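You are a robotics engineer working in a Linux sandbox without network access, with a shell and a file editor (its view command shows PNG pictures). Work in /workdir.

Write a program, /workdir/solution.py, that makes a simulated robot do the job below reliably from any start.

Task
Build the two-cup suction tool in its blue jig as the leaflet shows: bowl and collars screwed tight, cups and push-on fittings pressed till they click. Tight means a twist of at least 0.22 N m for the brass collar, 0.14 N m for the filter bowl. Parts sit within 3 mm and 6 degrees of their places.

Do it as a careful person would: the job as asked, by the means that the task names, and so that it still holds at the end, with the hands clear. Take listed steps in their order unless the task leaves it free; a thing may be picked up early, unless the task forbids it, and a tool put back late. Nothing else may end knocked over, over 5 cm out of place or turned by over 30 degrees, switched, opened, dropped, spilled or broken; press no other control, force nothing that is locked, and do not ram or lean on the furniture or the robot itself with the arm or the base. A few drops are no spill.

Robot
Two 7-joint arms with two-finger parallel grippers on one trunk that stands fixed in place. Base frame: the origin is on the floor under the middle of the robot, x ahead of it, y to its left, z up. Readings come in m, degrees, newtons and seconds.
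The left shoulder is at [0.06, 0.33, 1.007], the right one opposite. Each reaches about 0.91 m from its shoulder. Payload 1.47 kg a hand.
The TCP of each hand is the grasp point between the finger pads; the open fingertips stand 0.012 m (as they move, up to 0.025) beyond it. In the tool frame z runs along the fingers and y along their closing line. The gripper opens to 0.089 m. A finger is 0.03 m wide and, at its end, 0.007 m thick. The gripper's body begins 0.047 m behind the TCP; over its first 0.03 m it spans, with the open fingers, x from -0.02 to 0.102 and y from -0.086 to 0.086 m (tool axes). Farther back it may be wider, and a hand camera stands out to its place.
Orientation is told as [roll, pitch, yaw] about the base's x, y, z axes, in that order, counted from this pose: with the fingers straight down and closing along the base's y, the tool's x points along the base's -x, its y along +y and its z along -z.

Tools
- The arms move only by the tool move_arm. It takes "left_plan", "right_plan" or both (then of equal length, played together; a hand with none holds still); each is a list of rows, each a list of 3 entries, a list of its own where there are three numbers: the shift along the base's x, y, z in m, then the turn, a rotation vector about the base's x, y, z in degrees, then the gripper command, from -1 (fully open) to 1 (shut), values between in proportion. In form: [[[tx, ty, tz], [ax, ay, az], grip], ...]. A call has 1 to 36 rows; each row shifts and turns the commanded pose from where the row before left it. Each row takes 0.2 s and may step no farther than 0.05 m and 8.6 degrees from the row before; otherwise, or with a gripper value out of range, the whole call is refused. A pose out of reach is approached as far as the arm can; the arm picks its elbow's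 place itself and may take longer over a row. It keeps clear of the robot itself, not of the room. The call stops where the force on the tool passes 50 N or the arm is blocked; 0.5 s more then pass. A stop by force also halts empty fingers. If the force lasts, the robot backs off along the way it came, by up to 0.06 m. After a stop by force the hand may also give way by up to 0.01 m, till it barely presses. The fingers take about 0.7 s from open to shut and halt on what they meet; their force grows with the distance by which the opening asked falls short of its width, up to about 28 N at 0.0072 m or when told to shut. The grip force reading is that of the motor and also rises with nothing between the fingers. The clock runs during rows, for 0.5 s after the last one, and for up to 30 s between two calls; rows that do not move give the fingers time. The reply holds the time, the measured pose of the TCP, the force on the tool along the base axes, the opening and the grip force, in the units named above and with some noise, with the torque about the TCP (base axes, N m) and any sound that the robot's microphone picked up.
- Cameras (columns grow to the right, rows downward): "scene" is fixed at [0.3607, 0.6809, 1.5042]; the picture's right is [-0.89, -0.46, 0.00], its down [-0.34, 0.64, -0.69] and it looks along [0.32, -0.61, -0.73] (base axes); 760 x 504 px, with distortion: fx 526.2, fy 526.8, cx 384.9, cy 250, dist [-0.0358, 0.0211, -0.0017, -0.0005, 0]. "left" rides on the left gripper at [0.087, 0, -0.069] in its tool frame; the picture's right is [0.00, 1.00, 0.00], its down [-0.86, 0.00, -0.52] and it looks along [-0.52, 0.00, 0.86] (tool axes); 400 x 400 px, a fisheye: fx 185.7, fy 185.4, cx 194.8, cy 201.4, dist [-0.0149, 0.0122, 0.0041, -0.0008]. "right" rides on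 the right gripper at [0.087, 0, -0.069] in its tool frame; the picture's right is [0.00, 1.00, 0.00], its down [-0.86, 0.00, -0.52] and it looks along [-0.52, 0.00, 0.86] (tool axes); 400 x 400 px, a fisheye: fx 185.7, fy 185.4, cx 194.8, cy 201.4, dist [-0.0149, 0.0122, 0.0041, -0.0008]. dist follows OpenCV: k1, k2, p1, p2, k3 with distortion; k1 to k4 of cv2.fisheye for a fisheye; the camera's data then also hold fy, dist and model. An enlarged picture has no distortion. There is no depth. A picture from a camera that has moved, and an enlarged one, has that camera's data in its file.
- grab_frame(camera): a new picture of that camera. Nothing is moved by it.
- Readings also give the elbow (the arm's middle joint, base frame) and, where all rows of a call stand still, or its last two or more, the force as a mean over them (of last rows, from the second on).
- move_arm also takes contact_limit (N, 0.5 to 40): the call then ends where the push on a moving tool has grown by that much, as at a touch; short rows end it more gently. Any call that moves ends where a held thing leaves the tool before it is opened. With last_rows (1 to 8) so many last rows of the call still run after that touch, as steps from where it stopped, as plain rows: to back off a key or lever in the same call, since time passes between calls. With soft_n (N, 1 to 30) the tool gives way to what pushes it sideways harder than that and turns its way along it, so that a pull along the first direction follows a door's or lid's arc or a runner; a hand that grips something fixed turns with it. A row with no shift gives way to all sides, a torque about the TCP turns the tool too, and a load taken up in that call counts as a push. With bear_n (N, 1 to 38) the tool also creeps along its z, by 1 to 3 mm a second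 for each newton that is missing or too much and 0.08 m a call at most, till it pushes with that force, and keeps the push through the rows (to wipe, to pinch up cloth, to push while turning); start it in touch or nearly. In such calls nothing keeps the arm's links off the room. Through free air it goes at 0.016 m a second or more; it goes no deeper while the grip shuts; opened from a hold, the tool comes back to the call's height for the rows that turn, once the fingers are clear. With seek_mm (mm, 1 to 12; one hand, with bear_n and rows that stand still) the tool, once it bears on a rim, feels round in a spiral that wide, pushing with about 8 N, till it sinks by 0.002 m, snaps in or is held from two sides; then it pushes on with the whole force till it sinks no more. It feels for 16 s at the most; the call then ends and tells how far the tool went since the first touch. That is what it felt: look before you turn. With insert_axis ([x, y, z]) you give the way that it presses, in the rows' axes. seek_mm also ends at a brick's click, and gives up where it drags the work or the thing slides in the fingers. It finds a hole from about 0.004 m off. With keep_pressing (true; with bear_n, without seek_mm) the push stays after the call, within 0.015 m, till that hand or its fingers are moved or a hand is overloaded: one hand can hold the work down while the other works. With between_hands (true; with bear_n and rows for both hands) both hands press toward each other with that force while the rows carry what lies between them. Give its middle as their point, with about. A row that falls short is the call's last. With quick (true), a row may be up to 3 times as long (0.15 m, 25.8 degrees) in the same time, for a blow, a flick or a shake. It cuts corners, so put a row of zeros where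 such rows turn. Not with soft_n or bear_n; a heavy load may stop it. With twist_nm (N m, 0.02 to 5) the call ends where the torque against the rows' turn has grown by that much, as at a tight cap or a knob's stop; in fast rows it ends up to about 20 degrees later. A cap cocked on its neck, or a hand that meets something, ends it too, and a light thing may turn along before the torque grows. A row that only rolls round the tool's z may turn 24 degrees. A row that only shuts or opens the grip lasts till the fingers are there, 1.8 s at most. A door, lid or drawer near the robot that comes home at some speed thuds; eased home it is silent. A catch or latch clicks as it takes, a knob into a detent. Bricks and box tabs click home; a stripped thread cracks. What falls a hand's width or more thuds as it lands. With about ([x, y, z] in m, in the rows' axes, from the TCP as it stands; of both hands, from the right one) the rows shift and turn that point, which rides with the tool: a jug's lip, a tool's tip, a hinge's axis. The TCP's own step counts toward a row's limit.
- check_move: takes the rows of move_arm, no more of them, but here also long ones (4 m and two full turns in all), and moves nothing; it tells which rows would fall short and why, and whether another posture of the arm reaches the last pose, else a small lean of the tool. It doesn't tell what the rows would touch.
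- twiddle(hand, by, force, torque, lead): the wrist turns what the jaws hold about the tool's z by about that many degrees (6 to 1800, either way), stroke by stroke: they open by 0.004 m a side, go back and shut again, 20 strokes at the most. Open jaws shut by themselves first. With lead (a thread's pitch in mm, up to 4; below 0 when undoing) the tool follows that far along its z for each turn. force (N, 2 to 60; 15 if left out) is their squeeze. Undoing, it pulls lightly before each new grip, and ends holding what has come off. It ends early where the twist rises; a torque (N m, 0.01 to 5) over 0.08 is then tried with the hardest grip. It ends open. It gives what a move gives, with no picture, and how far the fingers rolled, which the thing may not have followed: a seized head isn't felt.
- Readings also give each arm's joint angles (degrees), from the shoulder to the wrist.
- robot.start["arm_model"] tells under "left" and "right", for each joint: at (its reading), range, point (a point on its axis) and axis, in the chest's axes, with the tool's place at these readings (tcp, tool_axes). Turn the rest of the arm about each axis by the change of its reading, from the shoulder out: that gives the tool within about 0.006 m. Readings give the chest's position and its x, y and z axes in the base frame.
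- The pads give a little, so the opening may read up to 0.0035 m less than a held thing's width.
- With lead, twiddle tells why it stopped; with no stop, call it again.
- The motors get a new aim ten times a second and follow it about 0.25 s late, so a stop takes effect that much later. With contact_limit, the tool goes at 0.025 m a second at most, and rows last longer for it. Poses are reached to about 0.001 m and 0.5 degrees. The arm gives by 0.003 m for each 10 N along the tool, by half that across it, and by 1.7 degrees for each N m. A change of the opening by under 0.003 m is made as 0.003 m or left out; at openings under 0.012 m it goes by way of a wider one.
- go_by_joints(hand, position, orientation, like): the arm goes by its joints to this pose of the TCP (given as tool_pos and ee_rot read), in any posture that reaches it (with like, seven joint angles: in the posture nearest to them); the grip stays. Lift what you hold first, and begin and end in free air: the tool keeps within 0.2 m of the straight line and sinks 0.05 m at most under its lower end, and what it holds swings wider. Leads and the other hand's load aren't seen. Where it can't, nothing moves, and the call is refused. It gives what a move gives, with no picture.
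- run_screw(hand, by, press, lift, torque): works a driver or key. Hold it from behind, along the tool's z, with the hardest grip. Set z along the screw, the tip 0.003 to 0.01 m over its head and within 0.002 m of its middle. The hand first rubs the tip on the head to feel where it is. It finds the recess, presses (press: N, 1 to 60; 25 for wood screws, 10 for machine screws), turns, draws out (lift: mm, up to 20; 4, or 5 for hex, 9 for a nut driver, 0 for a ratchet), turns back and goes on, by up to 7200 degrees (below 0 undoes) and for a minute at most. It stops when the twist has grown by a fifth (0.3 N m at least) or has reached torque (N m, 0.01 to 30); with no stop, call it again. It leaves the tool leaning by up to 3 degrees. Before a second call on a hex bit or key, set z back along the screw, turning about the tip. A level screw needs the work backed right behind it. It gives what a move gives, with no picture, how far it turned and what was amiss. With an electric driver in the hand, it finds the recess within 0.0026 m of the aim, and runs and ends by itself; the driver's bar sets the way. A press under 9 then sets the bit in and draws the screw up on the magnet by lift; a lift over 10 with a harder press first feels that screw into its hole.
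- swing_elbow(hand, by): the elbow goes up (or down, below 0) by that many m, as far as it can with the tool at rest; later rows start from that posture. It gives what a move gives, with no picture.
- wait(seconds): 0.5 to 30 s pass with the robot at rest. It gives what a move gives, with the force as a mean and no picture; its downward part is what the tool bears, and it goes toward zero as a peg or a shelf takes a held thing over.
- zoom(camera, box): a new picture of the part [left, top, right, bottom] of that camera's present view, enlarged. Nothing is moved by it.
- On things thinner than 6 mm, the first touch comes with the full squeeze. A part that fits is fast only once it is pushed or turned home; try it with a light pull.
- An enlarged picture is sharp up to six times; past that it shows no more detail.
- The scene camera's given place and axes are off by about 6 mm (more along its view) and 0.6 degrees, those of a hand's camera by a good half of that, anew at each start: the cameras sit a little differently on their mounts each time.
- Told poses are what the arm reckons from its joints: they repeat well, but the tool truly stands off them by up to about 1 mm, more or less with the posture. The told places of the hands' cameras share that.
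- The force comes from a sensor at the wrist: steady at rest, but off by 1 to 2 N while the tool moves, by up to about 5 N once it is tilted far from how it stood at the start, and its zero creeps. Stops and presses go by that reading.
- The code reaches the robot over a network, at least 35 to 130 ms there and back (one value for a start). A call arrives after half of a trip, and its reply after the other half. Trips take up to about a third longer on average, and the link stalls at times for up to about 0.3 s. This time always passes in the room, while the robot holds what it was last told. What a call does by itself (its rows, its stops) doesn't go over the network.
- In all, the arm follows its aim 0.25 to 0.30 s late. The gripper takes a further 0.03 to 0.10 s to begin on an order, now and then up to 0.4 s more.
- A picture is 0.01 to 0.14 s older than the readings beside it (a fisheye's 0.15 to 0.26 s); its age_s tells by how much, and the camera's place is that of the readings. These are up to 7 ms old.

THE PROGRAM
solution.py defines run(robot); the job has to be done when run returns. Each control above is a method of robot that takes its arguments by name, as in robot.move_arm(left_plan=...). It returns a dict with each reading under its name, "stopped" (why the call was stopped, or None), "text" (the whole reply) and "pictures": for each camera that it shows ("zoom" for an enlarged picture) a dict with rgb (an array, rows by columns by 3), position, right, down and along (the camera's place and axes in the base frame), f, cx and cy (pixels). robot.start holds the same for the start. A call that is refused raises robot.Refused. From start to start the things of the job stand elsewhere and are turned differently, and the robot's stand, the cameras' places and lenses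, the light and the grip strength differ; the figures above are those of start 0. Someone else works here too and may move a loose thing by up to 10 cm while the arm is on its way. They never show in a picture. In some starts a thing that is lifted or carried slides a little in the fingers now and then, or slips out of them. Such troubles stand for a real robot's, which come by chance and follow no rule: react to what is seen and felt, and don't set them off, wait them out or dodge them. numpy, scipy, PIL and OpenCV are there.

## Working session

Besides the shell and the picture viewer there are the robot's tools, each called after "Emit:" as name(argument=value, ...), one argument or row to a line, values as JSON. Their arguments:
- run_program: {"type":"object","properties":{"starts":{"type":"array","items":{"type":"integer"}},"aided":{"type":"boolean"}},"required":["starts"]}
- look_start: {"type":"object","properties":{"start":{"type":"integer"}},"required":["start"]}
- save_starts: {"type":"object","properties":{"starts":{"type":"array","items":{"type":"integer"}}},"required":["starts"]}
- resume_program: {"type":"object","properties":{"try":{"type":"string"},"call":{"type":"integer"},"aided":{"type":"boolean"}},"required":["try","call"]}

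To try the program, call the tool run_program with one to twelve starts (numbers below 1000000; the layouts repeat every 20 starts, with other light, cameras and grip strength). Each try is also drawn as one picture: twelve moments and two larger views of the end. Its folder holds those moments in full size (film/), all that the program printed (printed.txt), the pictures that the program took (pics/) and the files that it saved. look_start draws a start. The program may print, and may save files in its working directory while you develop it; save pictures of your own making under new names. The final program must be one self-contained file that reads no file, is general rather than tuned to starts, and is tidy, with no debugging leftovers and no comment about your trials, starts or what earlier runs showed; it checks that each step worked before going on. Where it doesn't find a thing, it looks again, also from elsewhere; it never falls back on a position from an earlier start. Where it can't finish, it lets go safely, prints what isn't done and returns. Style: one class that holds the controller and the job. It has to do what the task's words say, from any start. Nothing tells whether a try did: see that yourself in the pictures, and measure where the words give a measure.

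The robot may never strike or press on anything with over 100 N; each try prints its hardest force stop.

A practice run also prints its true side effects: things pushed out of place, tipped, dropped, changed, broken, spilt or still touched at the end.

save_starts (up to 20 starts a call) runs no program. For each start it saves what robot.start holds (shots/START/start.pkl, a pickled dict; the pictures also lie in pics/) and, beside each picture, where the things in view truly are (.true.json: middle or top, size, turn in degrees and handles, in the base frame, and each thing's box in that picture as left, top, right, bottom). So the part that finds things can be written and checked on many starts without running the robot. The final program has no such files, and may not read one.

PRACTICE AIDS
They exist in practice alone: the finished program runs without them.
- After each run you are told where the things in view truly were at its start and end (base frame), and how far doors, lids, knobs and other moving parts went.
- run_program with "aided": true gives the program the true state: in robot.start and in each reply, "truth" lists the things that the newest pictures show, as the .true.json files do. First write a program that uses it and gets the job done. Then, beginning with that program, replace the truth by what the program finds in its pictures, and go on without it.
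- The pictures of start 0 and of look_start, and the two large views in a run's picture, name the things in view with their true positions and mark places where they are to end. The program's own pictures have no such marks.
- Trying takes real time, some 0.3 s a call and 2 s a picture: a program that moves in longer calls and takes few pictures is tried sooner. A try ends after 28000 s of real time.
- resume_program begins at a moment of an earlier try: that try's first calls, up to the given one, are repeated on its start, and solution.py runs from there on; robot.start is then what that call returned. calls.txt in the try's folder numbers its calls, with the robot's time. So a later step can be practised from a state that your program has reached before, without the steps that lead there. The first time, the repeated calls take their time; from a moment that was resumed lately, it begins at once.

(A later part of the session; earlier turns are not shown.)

Emit:
resume_program(
  try="runs/026_start15",
  call=404,
)

```text
start 15: the program ran to its end; ended at 676 s after 52 calls; force stops 0; side effects: none; picture: runs/027_start15/film.png
truly, at the start (base frame, m): guide bush middle [0.6, 0.402, 0.748], turned 19.0 degrees; stem spring middle [0.569, 0.081, 0.752], turned 106.0 degrees; stem sleeve middle [0.821, 0.114, 0.753], turned -69.0 degrees; guide bush middle [0.51, -0.195, 0.748], turned -84.0 degrees; stem spring middle [0.559, -0.244, 0.752], turned 61.0 degrees; stem sleeve middle [0.595, -0.008, 0.753], turned -37.0 degrees; filter element middle [0.53, 0.128, 0.755], turned -21.0 degrees; brass collar middle [0.699, 0.503, 0.746], turned 80.0 degrees; bellows cup middle [0.777, 0.293, 0.752], turned 124.0 degrees; brass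 collar middle [0.568, -0.182, 0.746], turned 64.0 degrees; bellows cup middle [0.741, -0.153, 0.752], turned -133.0 degrees; filter bowl middle [0.569, 0.484, 0.757], turned 125.0 degrees; vacuum sensor middle [0.59, 0.226, 0.752], turned 166.0 degrees; vacuum ejector middle [0.589, -0.103, 0.753], turned 69.0 degrees; bronze silencer middle [0.646, 0.09, 0.749], turned -101.0 degrees
truly, at the end (base frame, m): guide bush middle [0.6, 0.402, 0.748], turned 19.0 degrees; stem spring middle [0.569, 0.081, 0.752], turned 106.0 degrees; stem sleeve middle [0.805, 0.179, 0.753], turned -74.0 degrees; guide bush middle [0.51, -0.195, 0.748], turned -84.0 degrees; stem spring middle [0.559, -0.244, 0.752], turned 61.0 degrees; stem sleeve middle [0.595, -0.008, 0.753], turned -37.0 degrees; filter element middle [0.729, 0.151, 0.83], turned -48.0 degrees; brass collar middle [0.699, 0.503, 0.746], turned 80.0 degrees; bellows cup middle [0.777, 0.293, 0.752], turned 124.0 degrees; brass collar middle [0.568, -0.182, 0.746], turned 64.0 degrees; bellows cup middle [0.741, -0.153, 0.752], turned -133.0 degrees; filter bowl middle [0.73, 0.15, 0.83], turned -22.0 degrees; vacuum sensor middle [0.73, 0.09, 0.824], turned 1.0 degrees; vacuum ejector middle [0.73, 0.03, 0.824], turned -90.0 degrees; bronze silencer middle [0.73, 0.03, 0.846], turned 108.0 degrees; tool bar middle [0.73, 0.09, 0.825], turned -90.0 degrees
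left [  0.737   0.027   0.889 150.     20.   ]
loop 634.9 [ 0.5 -0.6 -1. ] [ 0.185 -0.196 29.198] None False
bear30 636.4 [ 0.4 -0.5 -1. ] [ 0.384 -0.895 30.897] None False
bear38 638.4 [ 1.3 -0.3  0.2] [-0.319 -0.193  3.196] stopped in row 4 (left hand): the arm was blocked; the commanded pose is now the measured one False

wait 639.5 [ 1.6 -0.4  0.2] [-0.22  -0.193  3.296] None False
up10 640.4 [1.3 0.  8.1] [-0.019  0.706  0.296] None False
up50 641.8 [ 1.1 -0.3 49.2] [-0.419  0.007  0.096] None False
bear38 650.4 [ 0.5 -0.3 -0.7] [-0.711 -0.693 27.996] None False

wait 651.5 [ 0.5 -0.3 -0.7] [-0.511 -0.593 27.896] None False
up10 652.4 [-1.3  0.4 -1. ] [ 0.892 -0.895 18.497] None True
up50 653.9 [-5.4  2.4 19.8] [-0.099  0.001 -0.001] None True
bear8 662.3 [-0.2  0.1  0. ] [-0.105  0.4    8.   ] None True
bear14 663.8 [-0.4  0.1  0. ] [-0.607  0.802 13.299] None True
bear20 665.3 [-0.5  0.2  0. ] [-1.111  1.103 20.198] None True
bear26 666.8 [-0.6  0.4 -0.3] [-3.612  1.603 26.298] None True
bear32 668.2 [-0.9  0.5 -0.3] [-1.217  0.605 31.897] None True
bear38 670.2 [-0.9  0.6  0. ] [-0.918 -0.194  1.897] stopped in row 4 (left hand): the arm was blocked; the commanded pose is now the measured one True

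wait 671.3 [-0.8  0.6  0. ] [-1.818  0.206  2.897] None True
up10 672.2 [-0.2  0.5  8.9] [-0.218  0.205 -0.403] None True
up50 673.7 [-0.6  0.3 49.1] [-0.019 -0.094 -0.203] None True
```

```bash
cd /workdir/dev/src; wc -l *.py; cat p0_head.py p0b_kinds.py p1_motion.py
```

```text
   227 p0_head.py
   189 p0b_kinds.py
   296 p1_motion.py
   102 p2_vision.py
    55 p3_look.py
    85 p4_find.py
   145 p5_parts.py
   217 p6_plan.py
   313 p7_act.py
   146 p8_job.py
    17 x_collect.py
    22 x_e1.py
    64 x_log.py
    19 x_res.py
     3 x_run.py
  1900 total
"""Builds the two-cup suction tool in its jig, step by step as the leaflet shows.

A pose is (x, y, z, yaw, tilt): the TCP, the heading of the hand and its lean about the closing
line, in m and degrees. A body is a part, the jig or the leaflet: a kind, a position and axes.
"""
import re
from copy import copy
from functools import lru_cache
from itertools import combinations, product
from types import SimpleNamespace as Record

import cv2
import numpy as np
from scipy.optimize import least_squares
from scipy.spatial.transform import Rotation

MM = 0.001
UP = np.array([0.0, 0.0, 1.0])
HANDS = ("left", "right")
OPEN = 0.089
CAMERA_AT = np.array([0.087, 0.0, -0.069])
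CAMERA_AXES = np.array([[0, 1, 0], [-0.8555, 0, -0.5178], [-0.5178, 0, 0.8555]]).T
UPRIGHT_ARM = [0, 0, 0, 90, 0, 70, 0]
CORNERS = np.array(list(product((-1.0, 1.0), repeat=3)))
RINGS = np.array([[np.cos(a), np.sin(a), z] for a in np.arange(24) * np.pi / 12 for z in (-1, 1)])


def turn(vector):
    """The matrix of a rotation vector in degrees."""
    return Rotation.from_rotvec(vector, degrees=True).as_matrix()


def attitude(poses):
    """The tool's axes at one pose or many."""
    yaw, tilt = np.radians(poses[..., 3]), np.radians(poses[..., 4])
    cy, sy, ct, st = np.cos(yaw), np.sin(yaw), np.cos(tilt), np.sin(tilt)
    rows = [[-cy * ct, -sy, -cy * st], [-sy * ct, cy, -sy * st], [st, 0 * st, -ct]]
    return np.moveaxis(np.array(rows), (0, 1), (-2, -1))


def heading(vector):
    return np.degrees(np.arctan2(vector[..., 1], vector[..., 0]))


def unit(vectors):
    return vectors / (np.linalg.norm(vectors, axis=-1, keepdims=True) + 1e-12)


def wrap(angle):
    return (angle + 180) % 360 - 180


def raised(pose, height):
    return pose + np.array([0, 0, height, 0, 0])


def between(start, goal, pace=0.04, swing=7.5):
    """Evenly spaced poses after start, up to goal."""
    step = goal - start
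    count = int(np.ceil(max(np.linalg.norm(step[:3]) / pace, np.hypot(*step[3:]) / swing, 1)))
    return start + np.arange(1, count + 1)[:, None] / count * step


def box(xs, ys, zs, paint=None, axes=np.eye(3), origin=(0, 0, 0)):
    """A solid from its extents in mm."""
    low, high = np.sort(np.array([xs, ys, zs], float)).T * MM
    return Record(centre=np.array(origin) * MM + axes @ (low + high) / 2, axes=axes,
                  half=(high - low) / 2, round=False, paint=paint)


def drum(radius, zs, paint=None, x=0, y=0):
    """An upright cylinder, in mm."""
    solid = box((x - radius, x + radius), (y - radius, y + radius), zs, paint)
    solid.round = True
    return solid


def placed(solids, position, axes, margin=0.0):
    """The solids of a body, moved to its place and grown by a margin."""
    return [Record(centre=position + axes @ s.centre, axes=axes @ s.axes, half=s.half + margin,
                   round=s.round, paint=s.paint) for s in solids]


def distance(points, solid):
    """Signed distances of points from a solid."""
    local = (points - solid.centre) @ solid.axes
    if solid.round:
        over = np.stack([np.hypot(local[:, 0], local[:, 1]) - solid.half[0],
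                         np.abs(local[:, 2]) - solid.half[2]], 1)
    else:
        over = np.abs(local) - solid.half
    return np.linalg.norm(np.maximum(over, 0), axis=1) + np.minimum(over.max(1), 0)


def skin(solid, spacing):
    """Points on the surface of a solid, its edges included."""
    counts = np.ceil(2 * solid.half / spacing).astype(int) + 1
    grid = np.stack(np.meshgrid(*(np.linspace(-1, 1, n) for n in counts)), -1).reshape(-1, 3)
    grid = grid[np.abs(grid).max(1) > 0.999]
    if solid.round:
        flat = grid[:, :2]
        flat *= (np.abs(flat).max(1) / np.maximum(np.hypot(*flat.T), 1e-9))[:, None]
    return solid.centre + (grid * solid.half) @ solid.axes.T


def fingertip(width):
    """How far the fingertips stand beyond the TCP at an opening."""
    return np.sqrt(0.055 ** 2 - (width / 2 - 0.009) ** 2) - 0.030


def hand_solids(width):
    """Fingers, links, body and camera of a hand, in the tool's axes."""
    half, tip = width / 2 / MM, fingertip(width) / MM
    knuckle = np.array([54 + 0.74 * half, np.interp(half, (0, 27, 45), (-41, -55, -72))])
    solids = [box((-27, 27), (-52, 52), (-82, -47)), box((-35, 35), (-52, 52), (-135, -82)),
              box((-58, -33), (-15, 15), (-120, -83)),
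              box((-14, 14), (-14, 14), (-27, 0), axes=turn([0, -31, 0]), origin=(84, 0, -73)),
              box((-60, 0), (-6, 6), (-6, 6), axes=turn([0, -33, 0]), origin=(82, 0, -90))]
    for side in (-1, 1):
        solids.append(box((-15.5, 15.5), side * np.array([half, half + 7]), (tip - 11, tip)))
        solids.append(box((-15.5, 15.5), side * np.array([half, half + 14]), (tip - 40, tip - 11)))
        solids.append(box((-15, 15), side * np.array([half, half + 18]), (-50, tip - 40)))
        for start in (np.array([half + 18, tip - 45]), np.array([50, knuckle[1] - 22])):
            span = (knuckle - start) * (side, 1)
            axes = turn([np.degrees(np.arctan2(span[1], span[0])), 0, 0])
            inward = side * (-10 if span[1] < 0 else 10)
            solids.append(box((-8, 8), (0, np.hypot(*span)), (0, inward), axes=axes,
                              origin=(0, side * start[0], start[1])))
    return solids


@lru_cache(maxsize=None)
def hand_points(millimetres):
    """Points on the outside of a hand at an opening."""
    return np.vstack([skin(solid, 0.007 if solid.centre[2] > -0.09 else 0.014)
                      for solid in hand_solids(millimetres * MM)])


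def hidden(points, eye, solids):
    """Which points lie behind or inside any of the solids, seen from the eye."""
    result = np.zeros(len(points), bool)
    for solid in solids:
        half = solid.half - 0.3 * MM
        if half.min() <= 0:
            continue
        start, ray = (eye - solid.centre) @ solid.axes, (points - eye) @ solid.axes + 1e-12
        ends = np.sort([(-half - start) / ray, (half - start) / ray], 0)
        enter, leave = ends[0].max(1), ends[1].min(1)
        if solid.round:
            a, b = (ray[:, :2] ** 2).sum(1), ray[:, :2] @ start[:2]
            square = b ** 2 - a * (start[:2] @ start[:2] - half[0] ** 2)
            root = np.sqrt(np.maximum(square, 0))
            enter, leave = np.maximum(enter, (-b - root) / a), np.minimum(leave, (-b + root) / a)
        result |= (enter < leave) & (enter < 1) & (leave > 0)
    return result


def contours(solid, eye, spacing):
    """Points on the edges and the outline of a solid, and the edges' directions there."""
    half, points, ways, lines = solid.half, [], [], []
    if solid.round:
        angles = np.linspace(0, 2 * np.pi, max(12, int(2 * np.pi * half[0] / spacing)), endpoint=False)
        ring = np.stack([np.cos(angles), np.sin(angles), 0 * angles], 1)
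        for level in {-half[2], half[2]}:
            points.append(ring * half[0] + level * UP)
            ways.append(np.cross(UP, ring))
        local = (eye - solid.centre) @ solid.axes
        spread = np.arccos(min(half[0] / np.hypot(*local[:2]), 1))
        for angle in np.arctan2(local[1], local[0]) + np.array([-spread, spread]):
            lines.append((half[0] * np.array([np.cos(angle), np.sin(angle), 0]), 2))
    else:
        lines = [(np.roll([0, a, b], axis) * half, axis) for axis in range(3) for a in (-1, 1) for b in (-1, 1)]
    for middle, axis in lines:
        count = int(2 * half[axis] / spacing)
        way = np.tile(np.eye(3)[axis], (count, 1))
        points.append(middle + way * ((np.arange(count)[:, None] + 0.5) / max(count, 1) * 2 - 1) * half[axis])
        ways.append(way)
    return solid.centre + np.vstack(points) @ solid.axes.T, np.vstack(ways) @ solid.axes.T


def pixels(view, points):
    local = (points - view.position) @ view.axes
    return view.f * local[..., :2] / np.maximum(local[..., 2:], 0.01) + view.middle


def sample(image, places):
    """The image's values at pixel places of any shape."""
    flat = places.reshape(-1, 2).astype(np.float32)
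    padded = np.vstack([flat, np.zeros((512 - len(flat) % 512, 2), np.float32)]).reshape(-1, 512, 2)
    values = cv2.remap(image, padded, None, cv2.INTER_LINEAR, borderMode=cv2.BORDER_REPLICATE)
    return values.reshape(-1, *image.shape[2:])[:len(flat)].reshape(*places.shape[:-1], *image.shape[2:])


def moved(points, change, pivot, axes=np.eye(3)):
    """Points after a shift (mm) and a turn (degrees) about a pivot, both told in the given axes."""
    return (points - pivot) @ turn(axes @ change[3:6]).T + pivot + axes @ change[:3] * MM


def shifted(body, change, pivot, axes=np.eye(3)):
    """A body after the same kind of change."""
    return Record(kind=body.kind, position=moved(body.position, change, pivot, axes),
                  axes=turn(axes @ change[3:6]) @ body.axes)


def grid(half, step, dimensions):
    return np.array(list(product(np.arange(-half, half + step / 2, step), repeat=dimensions)))


def on_level(view, places, level):
    """The points at a height that pixel places show."""
    rays = np.concatenate([(places - view.middle) / view.f, np.ones_like(places[..., :1])], -1) @ view.axes.T
    return view.position + rays * ((level - view.position[2]) / np.minimum(rays[..., 2:], -1e-3))


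def silhouette(view, solid):
    """The corners, in pixels, of the convex outline of a solid."""
    corners = (RINGS if solid.round else CORNERS) * solid.half @ solid.axes.T + solid.centre
    return cv2.convexHull(pixels(view, corners).astype(np.float32))[:, 0]


def cover(view, solids):
    """A mask of the pixels that solids take up."""
    mask = np.zeros(view.image.shape[:2], np.uint8)
    for solid in solids:
        if ((solid.centre - view.position) @ view.axes[:, 2]) > 0:
            cv2.fillConvexPoly(mask, np.round(16 * silhouette(view, solid)).astype(np.int32), 1, shift=4)
    return mask > 0


def stack(paint, radius, low, high, below=0.0, above=0.0, x=0, y=0):
    """A cylinder with chamfers at its lower and upper ends, in mm."""
    solids, middle = [drum(radius, (low + below, high - above), paint, x, y)], (low + high) / 2
    if below:
        solids.append(drum(radius - below, (low, middle), paint, x, y))
    if above:
        solids.append(drum(radius - above, (middle, high), paint, x, y))
    return solids


def bore(radius, *levels, x=0):
    """The rims of a hole."""
    return [drum(radius, (level, level), "hole", x) for level in levels]


def part(look, hull, **traits):
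    """A kind of part: how it looks, the room that it takes and how it is handled."""
    height = max(solid.centre[2] + solid.half[2] for solid in hull)
    return Record(**{"look": look, "hull": hull, "height": height, "girth": 2 * hull[0].half[:2],
                     "round": hull[0].round, "either_way": False, "mark": look[0].paint, "squeeze": 0.01, "give": 0.001, **traits})


def tube(paint, radius, height, chamfer, hole, **traits):
    """A kind of part that is the same at both ends."""
    look = stack(paint, radius, 0, height, chamfer, chamfer) + bore(hole, 0, height)
    return part(look, [drum(radius, (0, height))], either_way=True, **traits)


BAR = ([box((-20, 20), (-147, 147), (-9.2, -0.8), "black"), drum(17.9, (0, 1.5), "steel", y=60)]
       + stack("steel", 13.3, 1.5, 9, 0, 0.8, y=60) + stack("steel", 4, 9, 23, 0, 1.2, y=60)
       + stack("brass", 5, 0, 10.5, 0, 1.5)
       + [s for x in (-10, 10) for s in stack("brass", 3, 0, 10.3, 0, 1.2, x, -60)]
       + [s for y in (-125, 125) for s in stack("steel", 5, 0, 78.5, y=y) + stack("steel", 4, 78.5, 91, 0, 1.2, y=y)])
STAND = [box((-44, 44), (-169, 169), (-66, -60), "steel"), drum(31.5, (-52, -44), "steel"), drum(18, (-44, -10), "black")]
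STAND += [box((-26.5, 26.5), (126 * side, 154 * side), (-60, -1), "blue") for side in (-1, 1)]
SCREWS = [drum(4, (-60, -56), x=x, y=y) for x in (-36, 36) for y in (-161, 161)]
KINDS = {
    "jig": Record(look=BAR, hull=BAR + STAND + SCREWS),
    "filter": tube("cream", 9, 30, 0.8, 4.9),
    "bush": tube("white", 13, 16, 0, 6.1),
    "spring": part([drum(9.6, (1.5, 22.5), "green")] + bore(6.1, 1.5, 22.5), [drum(9.8, (0, 24))], either_way=True),
    "sleeve": tube("black", 12, 26, 0.8, 5.8),
    "collar": tube("brass", 21, 12, 1, 6.3),
    "bowl": part([drum(17.2, (0, 12), "dark")] + stack("clear", 17, 12, 44, 0, 3) + bore(15.2, 0), [drum(17.5, (0, 44))]),
    "sensor": part([drum(12, (0, 10), "steel")] + stack("yellow", 12, 10, 36, 0, 2) + bore(5, 0), [drum(12, (0, 36))], mark="yellow"),
    "silencer": part([drum(9, (0, 8.3), "brass")] + stack("orange", 9, 8.3, 28, 0, 3) + bore(4, 0), [drum(9, (0, 28))], mark="orange"),
    "ejector": part([box((-19, 19), (-13, 13), (0, 26), "blue"), drum(4, (26, 35), "brass")],
                    [box((-19, 19), (-13, 13), (0, 26)), drum(4, (26, 35))]),
    "cup": part([drum(27, (7.3, 8.3), "red"), drum(22, (0, 23.5), "red"), drum(27, (23, 24), "red"), drum(25.4, (24, 24), "inner"),
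                 drum(18, (16.1, 16.1), "inner"), drum(4.2, (14.2, 14.2), "inner")] + bore(4, 0),
                [drum(27, (0, 24))], squeeze=0.017, give=0.014),
}
SHEET = [box((-1, 1), (-210, 210), (0, 297), axes=turn([0, lean, 0]), origin=(x, 0, 0)) for x, lean in ((0, 30), (297, -30))]
KINDS["leaflet"] = Record(hull=SHEET + [box((0, 297), (-210, 210), (0, 1))])
COUNTS = {"filter": 1, "bowl": 1, "sensor": 1, "ejector": 1, "silencer": 1, "bush": 2, "spring": 2, "sleeve": 2, "collar": 2, "cup": 2}


def step(kind, along, entry, rest, seat, tips=12, click=False, twist=None, run=None):
    """A part's place along the bar, and the heights of its foot: at the pin's tip, let down, and home.

    It is pressed with the fingertips so far apart; a thread runs for about so many degrees and is
    tightened to a twist in N m.
    """
    return Record(kind=kind, along=along * MM, entry=entry * MM, rest=rest * MM, seat=seat * MM,
                  tips=tips * MM, click=click, twist=twist, run=run, foot=None, done=False)


def leaflet_steps():
    """The leaflet's steps in their order, each with the places that it fills."""
    steps = [[step("filter", 60, 23, 9, 9)], [step("bowl", 60, 39, 7, 2.2, twist=0.19, run=1070)],
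             [step("sensor", 0, 10.5, 1.2, 0, tips=0, click=True)], [step("ejector", -60, 10.3, 1.2, 0, tips=13, click=True)],
             [step("silencer", -60, 35, 27.2, 26, tips=0, click=True)]]
    stems = [("bush", 0, 0, {}), ("spring", 16, 16, {}), ("sleeve", 40, 40, {}),
             ("collar", 75.2, 66, {"twist": 0.29, "run": 2250}), ("cup", 79.2, 78, {"tips": 44, "click": True})]
    return steps + [[step(kind, y, 91, rest, seat, **how) for y in (125, -125)] for kind, rest, seat, how in stems]


TILTS = (0, 10, 20, 30, 40, -15, -30)
OFFSETS = list(product((0, -0.007, 0.007), (0, 0.006)))
< truncated lines 326-440 >
...       self.robot = robot
        self.now = robot.start
        self.clicked = False
        self.last_seen = None
        self.errand = None
        self.shunned = []
        self.arms = {hand: self.describe_arm(hand) for hand in HANDS}
        self.table = Record(z=0.74, front=0.3, sides=(-0.54, 0.8))
        self.jig = None
        self.leaflet = None
        self.loose = []
        self.early = []
        self.steps = leaflet_steps()

    # ---- arms: readings and plain moves

    def describe_arm(self, hand):
        model, chest = self.robot.start["arm_model"][hand], np.array(self.now["chest position"])
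        axes = np.array(model["axis"], float)
        points = np.array(model["point"]) + chest
        side = np.sign(points[0, 1])
        return Record(zero=np.radians(model["at"]), limits=np.radians(model["range"]).T,
                      points=points, axes=axes / np.linalg.norm(axes, axis=1)[:, None],
                      tcp=np.array(model["tcp"]) + chest, tool=np.array(model["tool_axes"]).T,
                      shoulder=points[0], rest=np.array([0.36, side * 0.39, 1.08, 180, 0]),
                      parked=False, yaw=180.0, opening=OPEN, load=None, move=None, lens=None,
                      eye=np.zeros(6), tare=np.zeros((2, 3)))

    def call(self, control, **arguments):
        reply = getattr(self.robot, control)(**arguments)
        if "left_tool_pos" in reply:
            self.now = reply
            self.clicked |= bool(re.search("heard:.*(snap|click)", reply["text"]))
        return reply

    def tool(self, hand):
        """The measured position and axes of the tool."""
        axes = Rotation.from_euler("xyz", self.now[hand + "_ee_rot"], degrees=True).as_matrix()
        return np.array(self.now[hand + "_tool_pos"]), axes * (-1, 1, -1)

    def pose(self, hand):
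        """The measured pose, its yaw counted on from the last one asked for."""
        position, axes = self.tool(hand)
        yaw = self.arms[hand].yaw + wrap(heading(axes[:, 1]) - 90 - self.arms[hand].yaw)
        return np.array([*position, yaw, np.degrees(np.arctan2(axes[2, 0], -axes[2, 2]))])

    def joints(self, hand):
        return np.radians(self.now[hand + "_joint angles"])

    def width(self, hand):
        return self.now[hand + "_width"]

    def tare(self, hand):
        """Takes what the wrist of the resting hand reads as nothing."""
        self.arms[hand].tare = np.zeros((2, 3))
        self.arms[hand].tare = self.felt(hand, 0.5) @ self.tool(hand)[1]

    def felt(self, hand, seconds=0.0):
        """Force and torque on the tool, after a wait."""
        if seconds:
            self.call("wait", seconds=seconds)
        return np.array([self.now[hand + "_force"], self.now[hand + "_moment"]]) - self.arms[hand].tare @ self.tool(hand)[1].T

    def play(self, hand, rows, **limits):
        """Plays rows of a shift and a turn; tells whether all of them ran."""
        command = 1 - 2 * self.arms[hand].opening / OPEN
        rows = [[[float(v) for v in shift], [float(v) for v in spin], float(command)]
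                for shift, spin in rows]
        self.arms[hand].parked = False
        for first in range(0, len(rows), 36):
            if self.call("move_arm", **{hand + "_plan": rows[first:first + 36]}, **limits)["stopped"]:
                return False
        return True

    def rows(self, hand, poses):
        position, axes = self.tool(hand)
        places = np.vstack([position, poses[:, :3]])
        frames = np.concatenate([axes[None], attitude(poses)])
        spins = Rotation.from_matrix(frames[1:] @ frames[:-1].transpose(0, 2, 1))
        return list(zip(np.diff(places, axis=0), spins.as_rotvec(degrees=True)))

    def move(self, hand, poses, settle=1, **limits):
        """Runs the tool through poses, one a row; tells whether it got to the last."""
        rows = self.rows(hand, poses) + [(np.zeros(3), np.zeros(3))] * settle
        done = self.play(hand, rows, **limits)
        if done:
            self.arms[hand].yaw = poses[-1, 3]
        else:
            nearest = np.abs(wrap(poses[:, 3] - self.pose(hand)[3])).argmin()
            self.arms[hand].yaw = poses[nearest, 3]
        return done

    def line(self, hand, goal, pace=0.04, **limits):
        return self.move(hand, between(self.pose(hand), goal, pace), **limits)

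    def shift(self, hand, vector, pace=0.04, **limits):
        """Shifts the commanded pose, so that a push in force stays."""
        count = int(np.ceil(max(np.linalg.norm(vector) / pace, 1)))
        return self.play(hand, [(np.array(vector) / count, np.zeros(3))] * count, **limits)

    def grip(self, hand, opening):
        self.arms[hand].opening = float(np.clip(opening, 0, OPEN))
        self.shift(hand, np.zeros(3))

    # ---- arms: kinematics, clearance and travel

    def forward(self, hand, joints):
        """Tool position, tool axes, Jacobian and joint places for rows of joint angles."""
        arm = self.arms[hand]
        frame, offset = np.tile(np.eye(3), (len(joints), 1, 1)), np.zeros((len(joints), 3))
        spins = Rotation.from_rotvec(((joints - arm.zero)[..., None] * arm.axes).reshape(-1, 3))
        spins = spins.as_matrix().reshape(-1, 7, 3, 3)
        axes, places = np.empty((2, len(joints), 7, 3))
        for i in range(7):
            axes[:, i], places[:, i] = frame @ arm.axes[i], frame @ arm.points[i] + offset
            frame = frame @ spins[:, i]
            offset = places[:, i] - frame @ arm.points[i]
        position = frame @ arm.tcp + offset
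        jacobian = np.concatenate([np.cross(axes, position[:, None] - places), 0.3 * axes], 2)
        return position, frame @ arm.tool, jacobian.transpose(0, 2, 1), places

    def nearer(self, hand, joints, poses, straighten=0.0):
        """One least-norm step of the joints toward poses, and the miss before it."""
        position, axes, jacobian, _ = self.forward(hand, joints)
        spin = Rotation.from_matrix(attitude(poses) @ axes.transpose(0, 2, 1)).as_rotvec()
        miss = np.hstack([poses[:, :3] - position, 0.3 * spin])
        bias = -straighten * joints * (0, 0, 1, 0, 0, 0, 0)
        wanted = miss[..., None] - jacobian @ bias[..., None]
        gram = jacobian @ jacobian.transpose(0, 2, 1) + 1e-4 * np.eye(6)
        step = bias + (jacobian.transpose(0, 2, 1) @ np.linalg.solve(gram, wanted))[..., 0]
        step /= np.maximum(np.abs(step).max(1, keepdims=True) / 0.6, 1)
        return joints + step, np.linalg.norm(miss, axis=1)

    def solve(self, hand, poses):
        """Elbow-up joint angles for poses, and their strain: infinite where out of reach."""
        joints = np.tile(np.radians(UPRIGHT_ARM), (len(poses), 1))
        position = self.forward(hand, joints[:1])[0][0]
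        start = np.array([*position, 180, 0])
        for share in np.minimum(np.arange(1, 13) / 8, 1):
            joints, miss = self.nearer(hand, joints, start + share * (poses - start), 0.3)
        degrees = np.degrees(joints)
        strain = (np.maximum(70 - degrees[:, 3], 0) / 25) ** 2 + (degrees[:, 2] / 50) ** 2
        strain += (degrees[:, 4] / 100) ** 2 + (np.maximum(np.abs(degrees[:, 6]) - 130, 0) / 40) ** 2
        return joints, np.where((miss < 0.002) & self.sound(hand, joints, 0.14), strain, np.inf)

    def follow(self, hand, joints, poses):
        """The joint angles that the arm takes through poses, or None if it cannot."""
        joints, path = joints[None], []
        for pose in poses:
            for _ in range(6):
                joints, miss = self.nearer(hand, joints, pose[None])
                if miss[0] < 0.003:
                    break
            if miss[0] > 0.003 or (path and np.abs(joints[0] - path[-1]).max() > 0.7):
                return None
            path.append(joints[0])
        return np.array(path) if self.sound(hand, np.array(path), 0.04).all() else None

    def sound(self, hand, joints, spare):
        """Whether postures keep off the joints' limits and the arm's links off the room."""
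        low, high = self.arms[hand].limits
        good = ((joints > low + spare) & (joints < high - spare)).all(1)
        good &= joints[:, 3] > np.radians(35) + spare
        position, axes, _, places = self.forward(hand, joints)
        elbow, wrist, along = places[:, 3], places[:, 4], axes[..., 2]
        balls = [(elbow, 0.085), ((elbow + wrist) / 2, 0.08), (wrist, 0.085),
                 (position - 0.25 * along, 0.055), (position - 0.17 * along, 0.05)]
        solids = self.obstacles()
        for centre, radius in balls:
            good &= centre[:, 2] - radius > self.table.z + 0.01
            good &= centre[:, 1] - radius > self.table.sides[0]
            good &= self.gap(centre[:, None], solids, radius + 0.01) > radius
        return good

    def obstacles(self, without=()):
        """The solids of all that is known to stand on the table, with margins."""
        if self.jig is None:
            return [box((300, 1300), (-900, 900), (700, 930)), box((820, 1300), (-900, 900), (700, 1040))]
        bodies = [(self.jig, 0.0015), (self.leaflet, 0.01)]
        bodies += [(part, 0.0015) for part in self.mounted(without)] + [(part, 0.002) for part in self.loose]
        return [solid for body, margin in bodies if body and not any(body is other for other in without)
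                for solid in solids_of(body, margin=margin)]

    def on_bar(self, site, foot):
        """The part of a site with its foot at a height above the bar."""
        return Record(kind=site.kind, position=self.jig.position + self.jig.axes @ (0, site.along, foot), axes=self.jig.axes)

    def mounted(self, without=()):
        return [self.on_bar(site, site.foot) for sites in self.steps for site in sites
                if site.foot is not None and not any(site is other for other in without)]

    @staticmethod
    def gap(clouds, solids, far):
        """The least distance from each cloud of points to any solid, up to far."""
        least = np.full(len(clouds), far, float)
        points = clouds.reshape(-1, 3)
        low, high = points.min(0), points.max(0)
        for solid in solids:
            reach = np.abs(solid.axes) @ solid.half + far
            if (solid.centre + reach < low).any() or (solid.centre - reach > high).any():
                continue
            near = np.flatnonzero(points[:, 2] < solid.centre[2] + reach[2])
            near = near[(np.abs(points[near, :2] - solid.centre[:2]) < reach[:2]).all(1)]
            if len(near):
                np.minimum.at(least, near // clouds.shape[1], distance(points[near], solid))
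        return least

    def clearance(self, poses, points, without=(), far=0.015):
        """How far points that ride with the tool stay from the things on the table."""
        clouds = poses[:, None, :3] + points @ attitude(poses).transpose(0, 2, 1)
        return np.minimum(self.gap(clouds, self.obstacles(without), far), clouds[..., 2].min(1) - self.table.z)

    def outline(self, hand):
        """Points on the hand and on what it holds."""
        points, load = hand_points(round(self.width(hand) / MM)), self.arms[hand].load
        return points if load is None else np.vstack([points, self.cargo(load)])

    @staticmethod
    def cargo(body):
        return np.vstack([skin(s, 0.007) for s in solids_of(body)])

    def ways(self, hand, start, goal):
        """Lists of corner poses from start to goal, the plainest first."""
        shoulder = self.arms[hand].shoulder

        def drawn_in(pose, level):
            arm = pose[:2] - shoulder[:2]
            x, y = shoulder[:2] + arm * min(1, 0.55 / np.linalg.norm(arm))
            return np.array([max(x, self.table.front + 0.1) if self.arms[hand].load else x, y, level, pose[3], 0])

        lowest = max(start[2], goal[2])
        levels = [lowest] + [z for z in self.table.z + np.array([0.13, 0.23, 0.27, 0.34]) if z > lowest]
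        for level in levels:
            over_start, over_goal = raised(start, level - start[2]), raised(goal, level - goal[2])
            inner = [drawn_in(start, level), drawn_in(goal, level)]
            yield [over_start, over_goal, goal]
            yield [over_start, drawn_in((start + goal) / 2, level), over_goal, goal]
            yield [over_start, *inner, over_goal, goal]
            yield [*inner, goal]

    def routes(self, hand, joints, start, goal, points):
        """The clear ways from start to goal as rows of poses, those that swivel the elbow last."""
        margin, awkward = min(0.012, self.clearance(np.array([start, goal]), points).min() - MM), []
        for corners in self.ways(hand, start, goal):
            legs = [(a, b) for a, b in zip([start] + corners, corners) if np.abs(a - b).max() > 1e-4]
            legs = legs or [(start, goal)]
            if all(self.clearance(between(a, b, 0.015, 6), points).min() >= margin for a, b in legs):
                poses = np.vstack([np.vstack([between(a, b), b]) for a, b in legs])
                path = self.follow(hand, joints, poses)
                if path is not None and abs(path[-1, 2]) < 0.9:
                    yield poses
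                elif path is not None:
                    awkward.append(poses)
        yield from awkward

    def in_reach(self, hand, poses):
        """Asks the robot whether it would get through poses."""
        stride = -(-len(poses) // 36)
        rows = self.rows(hand, poses[::-stride][::-1])
        plan = [[shift.tolist(), spin.tolist(), 0] for shift, spin in rows]
        return "fall short" not in self.robot.check_move(**{hand + "_plan": plan})["text"]

    def travel(self, hand, goal, must=True):
        """Takes a hand through free air to a pose, with the other hand out of its way."""
        if goal is not self.arms[hand].rest:
            self.park(HANDS[1 - HANDS.index(hand)])
            self.errand = (hand, goal)
        if abs(self.joints(hand)[2]) > 0.45:
            self.call("swing_elbow", hand=hand, by=0.3)
        for poses in self.routes(hand, self.joints(hand), self.pose(hand), goal, self.outline(hand)):
            if self.in_reach(hand, poses):
                if self.move(hand, poses, settle=2):
                    return True
                raise RuntimeError(f"the {hand} arm was stopped on its way: {self.now['stopped']}")
        if must:
            raise RuntimeError(f"the {hand} arm has no clear way")
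        return False

    def park(self, hand):
        """Brings an arm to its rest pose, elbow up."""
        arm = self.arms[hand]
        if arm.parked:
            return
        if self.pose(hand)[2] < self.table.z + 0.29 or self.pose(hand)[0] > 0.65:
            self.travel(hand, arm.rest)
        posture = self.solve(hand, arm.rest[None])[0][0]
        if np.abs(self.joints(hand) - posture).max() > 0.2:
            self.call("go_by_joints", hand=hand, position=arm.rest[:3].tolist(),
                      orientation=[0, 0, 180], like=np.degrees(posture).tolist())
        arm.yaw, arm.parked = 180.0, True
```

```bash
cd /workdir/dev/src; cat p2_vision.py p3_look.py p4_find.py
```

```text
    # ---- cameras: pictures and the fitting of edges

    def view(self, hand, picture):
        """A picture with its camera's corrected place, ready for measuring."""
        image = cv2.GaussianBlur(picture["rgb"].astype(np.float32), (0, 0), 0.7)
        told = np.array([picture["right"], picture["down"], picture["along"]]).T
        view = Record(hand=hand, image=image / np.median(image), f=picture["f"], told=(picture["position"], told),
                      middle=np.array([picture["cx"], picture["cy"]]), tool=self.tool(hand),
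                      fingers=placed(hand_solids(self.width(hand))[5:] + hand_solids(0)[:1], *self.tool(hand), 1.5 * MM))
        return self.corrected(view, self.arms[hand].eye)

    @staticmethod
    def corrected(view, eye):
        position, axes = view.told
        view.position, view.axes = position + axes @ eye[:3] * MM, axes @ turn(eye[3:])
        return view

    def zoom(self, hand, points):
        """An enlarged picture that holds the given points."""
        arm = self.arms[hand]
        arm.lens = arm.lens or self.robot.grab_frame(camera=hand)["pictures"][hand]
        position, axes = self.tool(hand)
        local = (points - position - axes @ CAMERA_AT) @ axes @ CAMERA_AXES
        flat = np.clip(local[:, :2] / np.maximum(local[:, 2:], 0.02), -1.4, 1.4)
        middle, half = (flat.max(0) + flat.min(0)) / 2, max(np.ptp(flat, axis=0).max() / 2, 0.17)
        corners = middle + half * np.array([[[-1, -1], [-1, 1]], [[1, -1], [1, 1]]])
        radius = np.linalg.norm(corners, axis=2, keepdims=True) + 1e-9
        bent = corners / radius * np.arctan(radius) * arm.lens["f"] + (arm.lens["cx"], arm.lens["cy"])
        edges = bent[0, :, 0].max(), bent[:, 0, 1].max(), bent[1, :, 0].min(), bent[:, 1, 1].min()
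        reply = self.robot.zoom(camera=hand, box=[int(round(v)) for v in np.clip(edges, 0, 400)])
        return self.view(hand, reply["pictures"]["zoom"])

    @staticmethod
    def edges(view, solids, others=()):
        """The points of the solids' edges that a view should show, with their normals in it."""
        scale = np.linalg.norm(solids[0].centre - view.position) / view.f
        spacing = max(4 * scale, 0.8 * MM)
        found = [contours(solid, view.position, spacing) for solid in solids]
        points, ways = np.vstack([f[0] for f in found]), np.vstack([f[1] for f in found])
        open_to_view = np.repeat([s.paint == "inner" and unit(view.position - s.centre) @ s.axes[:, 2] > 0.65
                                  for s in solids], [len(f[0]) for f in found])
        places = pixels(view, points)
        along = pixels(view, points + 0.1 * MM * ways) - places
        keep = ((places > 6) & (places < np.array(view.image.shape[1::-1]) - 6)).all(1)
        keep &= open_to_view | ~hidden(points, view.position, solids)
        keep &= ~hidden(points, view.position, [*others, *view.fingers])
        return Record(view=view, points=points[keep], normals=unit(along[keep][:, ::-1] * (1, -1)),
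                      length=keep.sum() * spacing / MM)

    @staticmethod
    def contrast(edge, places):
        """From 0 to 1: how clearly the picture changes across the edges, put at these places."""
        image, normals = edge.view.image, 1.5 * edge.normals
        across = np.linalg.norm(sample(image, places + normals) - sample(image, places - normals), axis=-1)
        normals = normals[:, ::-1] * (1, -1)
        along = np.linalg.norm(sample(image, places + normals) - sample(image, places - normals), axis=-1)
        excess = np.maximum(across - along, 0)
        return excess / (excess + 0.2)

    @staticmethod
    def seek(edge, places, reach):
        """The offsets in pixels from places to the likeliest edges across them, and their weights."""
        steps = np.arange(-np.ceil(2 * reach + 2), np.ceil(2 * reach + 2) + 0.1, 0.5)
        lines = places[:, None] + steps[:, None] * edge.normals[:, None]
        aside = (edge.normals[:, ::-1] * (1, -1))[:, None]
        profile = sum(sample(edge.view.image, lines + side * aside) for side in (-1.5, 0, 1.5)) / 3
        slope = np.linalg.norm(profile[:, 4:] - profile[:, :-4], axis=2)
        left, mid, right = slope[:, :-2], slope[:, 1:-1], slope[:, 2:]
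        merit = mid / (mid + 0.15) * ((mid >= left) & (mid > right)) * np.exp(-0.5 * (steps[3:-3] / reach) ** 2)
        index = np.arange(len(places)), merit.argmax(1)
        left, mid, right = left[index], mid[index], right[index]
        offsets = steps[3:-3][index[1]] + 0.25 * np.clip((right - left) / (2 * mid - left - right + 1e-9), -1, 1)
        return offsets, (mid / (mid + 0.15)) ** 2 * (merit[index] > 0.02)

    def fit(self, edges, where, spread, start=None, reaches=(4, 3, 2, 1.5, 1.5)):
        """The change that lays edges best onto their pictures, and the share that then lies on one.

        where(edge, change) gives an edge's pixels; spread tells how far each unknown may well be off.
        """
        spread = np.array(spread, float)
        change = np.zeros(len(spread)) if start is None else np.array(start, float)
        free = np.flatnonzero(spread)
        for reach in reaches:
            places = [where(edge, change) for edge in edges]
            offsets, weights = map(np.concatenate, zip(*(self.seek(e, p, reach) for e, p in zip(edges, places))))
            slopes = np.array([np.concatenate([((where(e, change + nudge) - p) * e.normals).sum(1) / 0.01
                                               for e, p in zip(edges, places)])
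                               for nudge in 0.01 * np.eye(len(spread))[free]]).T
            step = np.zeros(len(free))
            for _ in range(4):
                trust = weights / (1 + ((offsets - slopes @ step) / (0.5 * reach)) ** 2) ** 2
                normal = slopes.T @ (slopes * trust[:, None]) + np.diag(spread[free] ** -2)
                step = np.linalg.solve(normal, slopes.T @ (trust * offsets) - change[free] / spread[free] ** 2)
            change[free] += step
        share = np.mean((np.abs(offsets - slopes @ step) < 1.5) & (weights > 0.12)) if len(offsets) else 0.0
        return change, share

    def search(self, edge, where, changes):
        """The one of many changes that brings edges onto the most contrast."""
        places = np.array([where(edge, change) for change in changes])
        return changes[self.contrast(edge, places).mean(1).argmax()]

    # ---- cameras: where to look from

    def viewpoints(self, hand, point, bearings, tilts, ranges, slants):
        """Poses from which a hand's camera looks at a point, each with its strain and line of sight.

        A bearing is a yaw counted from the arm's direction; a slant lies between fingers and sight.
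        """
        bearing, tilt, far, slant = (a.ravel() for a in np.meshgrid(bearings, tilts, ranges, np.radians(slants)))
        poses = np.zeros((len(far), 5))
        poses[:, 3], poses[:, 4] = heading(point - self.arms[hand].shoulder) + bearing, tilt
        axes = attitude(poses)
        sight = np.cos(slant)[:, None] * axes[..., 2] - np.sin(slant)[:, None] * axes[..., 0]
        poses[:, :3] = point - far[:, None] * sight - axes @ CAMERA_AT
        return poses, self.solve(hand, poses)[1], sight

    def go_to_best(self, hand, poses, costs):
        """Travels to the cheapest pose that is clear and can be got to."""
        tried = 0
        for index in np.argsort(costs)[:min(np.isfinite(costs).sum(), 60)]:
            if self.clearance(poses[index][None], self.outline(hand), far=0.03)[0] > 0.025:
                if self.travel(hand, poses[index], must=False):
                    return True
                tried += 1
                if tried == 4:
                    break
        return False

    def look_down(self, hand, point, height, bearings=(150, 180, 210)):
        """Brings a hand's camera as nearly above a point as it will go."""
        poses, strain, sight = self.viewpoints(hand, point, bearings, (10, 20, 30, 40), height, (10, 20))
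        turning = np.abs(poses[:, 3] - self.pose(hand)[3]) / 400
        return self.go_to_best(hand, poses, strain + 6 * np.hypot(*sight[:, :2].T) ** 2 + turning)

    def look_aslant(self, hand, point, bearings):
        """Brings a hand's camera near a point, to look at it from halfway between above and beside."""
        poses, strain, sight = self.viewpoints(hand, point, bearings, (-20, -10, 0, 10), (0.2, 0.24), (10, 20))
        return self.go_to_best(hand, poses, strain + 10 * np.abs(sight[:, 2] + 0.8))

    @staticmethod
    def square(point, half):
        return point + half * np.array([[1, 1, 0], [1, -1, 0], [-1, 1, 0], [-1, -1, 0]])

    def bar_views(self, hand):
        """Pictures of both halves of the bar from four sides."""
        views, jig = [], self.jig
        for bearings, lean in (((20, 35, 50), -20), ((100, 120, 140), 10), ((170, 190, 210), 35), ((310, 325, 340), -20)):
            poses, strain, _ = self.viewpoints(hand, jig.position, bearings, lean + np.arange(-15, 16, 5),
                                               (0.26, 0.29, 0.33), (5, 15, 25))
            far = np.linalg.norm(poses[:, :3] - jig.position, axis=1)
            if self.go_to_best(hand, poses, strain + np.abs(poses[:, 4] - lean) / 20 + 10 * far):
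                for side in (-1, 1):
                    ends = np.array([[x, y * side, z] for x, y, z in ((-30, 0, 0), (30, 0, 0), (-30, 158, 0), (30, 158, 0), (0, 135, 100))])
                    views.append(self.zoom(hand, jig.position + ends * MM @ jig.axes.T))
        return views

    # ---- finding the jig, the leaflet and the table's edge

    @staticmethod
    def plain_tints(view):
        """Brightness and two hues of each pixel against the picture's usual colour."""
        return (np.log((view.image / np.median(view.image, (0, 1)) + 0.1) / 1.1) @ HUES).astype(np.float32)

    def find_jig(self, view):
        """The jig, from the two blue blocks at the ends of its bar, or None."""
        tints, top = self.plain_tints(view), self.table.z + BAR_TOP
        blue = cv2.dilate((tints[..., 1] < -0.25).astype(np.uint8), np.ones((5, 5)))
        spots = on_level(view, cv2.connectedComponentsWithStats(blue)[3][1:], top)
        best, found = 0.45, None
        for a, b in combinations(spots, 2):
            if not 0.24 < np.linalg.norm(a - b) < 0.33:
                continue
            jig = Record(kind="jig", position=(a + b) / 2, axes=turn([0, 0, heading(a - b) - 90]))
            edge = self.edges(view, placed(BAR[:1] + STAND, jig.position, jig.axes))

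            def where(edge, change):
                return pixels(view, moved(edge.points, change, jig.position))

            changes = np.array([(x, y, 0, 0, 0, yaw) for x, y in grid(18, 3, 2) for yaw in range(-4, 5, 2)])
            change, share = self.fit([edge], where, [9, 9, 0, 0, 0, 3], self.search(edge, where, changes), (2, 1.5))
            if share > best:
                best, found = share, shifted(jig, change, jig.position)
        if found is not None:
            head = np.hstack([grid(0.008, 0.004, 2) + (0, 0.06), np.full((25, 1), 0.005)])
            near, far = (sample(tints, pixels(view, found.position + side * head @ found.axes.T))[:, 0].mean()
                         for side in (np.array([1, 1, 1]), np.array([-1, -1, 1])))
            found.axes = found.axes @ turn([0, 0, 0 if near > far else 180])
        return found

    def find_leaflet(self, view):
        """The leaflet, from the outline of its bright front behind the jig, or None."""
        tints = cv2.GaussianBlur(self.plain_tints(view), (0, 0), 1)
        paper = tints[..., 0] + tints[..., 1]
        foot = [[(0, y, 6 * way) for y in range(-195, 200, 30)] for way in (1, -1)]
        sides = [[(0, side * (210 - 6 * way), z) for z in range(15, 200, 25) for side in (-1, 1)] for way in (1, -1)]
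        rim = np.concatenate([foot, sides], 1) * MM @ SHEET[0].axes.T
        places = np.array(list(product(np.arange(0.05, 0.42, 0.007), np.arange(-0.35, 0.36, 0.009), [-BAR_TOP])))
        best, found = 0.06, None
        for yaw in range(-45, 46, 2):
            axes = turn([0, 0, yaw])
            values = sample(paper, pixels(view, (self.jig.position + places)[:, None, None] + rim @ axes.T))
            scores = np.clip(values[:, 0] - values[:, 1], -0.15, 0.15).mean(1)
            if scores.max() > best:
                best, found = scores.max(), Record(kind="leaflet", position=self.jig.position + places[scores.argmax()], axes=axes)
        return found

    def find_front(self, view):
        """Where the table ends toward the robot."""
        xs = self.jig.position[0] - np.arange(0.06, 0.45, 0.003)
        ys = self.jig.position[1] + np.arange(-0.35, 0.35, 0.01)
        places = pixels(view, np.stack(np.broadcast_arrays(xs[:, None], ys, self.table.z), -1))
        seen = sample((~cover(view, view.fingers)).astype(np.float32), places) > 0.9
        seen &= ((places > 0) & (places < view.image.shape[1::-1])).all(2)
        grey = (np.abs(sample(self.plain_tints(view), places)) < (0.45, 0.12, 0.08)).all(2)
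        ended = (grey & seen).sum(1) <= 0.4 * seen.sum(1)
        return xs[ended.argmax() if ended.any() else -1]

    def calibrate(self, hand, views):
        """Finds from views of the bar how a hand's camera sits and where the jig is for that arm."""
        jig, arm = self.jig, self.arms[hand]
        bar, stand = (placed(solids, jig.position, jig.axes) for solids in (BAR, STAND))
        edges = [self.edges(view, bar, stand) for view in views]
        for index, edge in enumerate(edges):
            places = pixels(edge.view, edge.points)
            shift = self.search(edge, lambda _, step: places + step, grid(26, 2, 2))
            edge.stance, edge.target = 12 + 3 * (index // 2), places + shift

        def where(edge, change):
            view = self.corrected(copy(edge.view), change[6:12])
            return pixels(view, moved(edge.points, change, jig.position) + change[edge.stance:][:3] * MM)

        def misses(change):
            return np.concatenate([(where(e, change) - e.target).mean(0) for e in edges] + [change / (spread + 1e-3)])

        spread = np.array([5, 5, 0, 0, 0, 1] + [3, 3, 3, 0.4, 0.4, 0.4] + [0.5] * (3 * len(views) // 2))
        start = least_squares(misses, np.zeros(len(spread)), loss="soft_l1").x
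        change, share = self.fit(edges, where, spread, start, (4, 3, 2, 2, 1.5))
        if share > 0.5:
            arm.eye, self.jig = change[6:12], shifted(jig, change, jig.position)
        return share > 0.5
```

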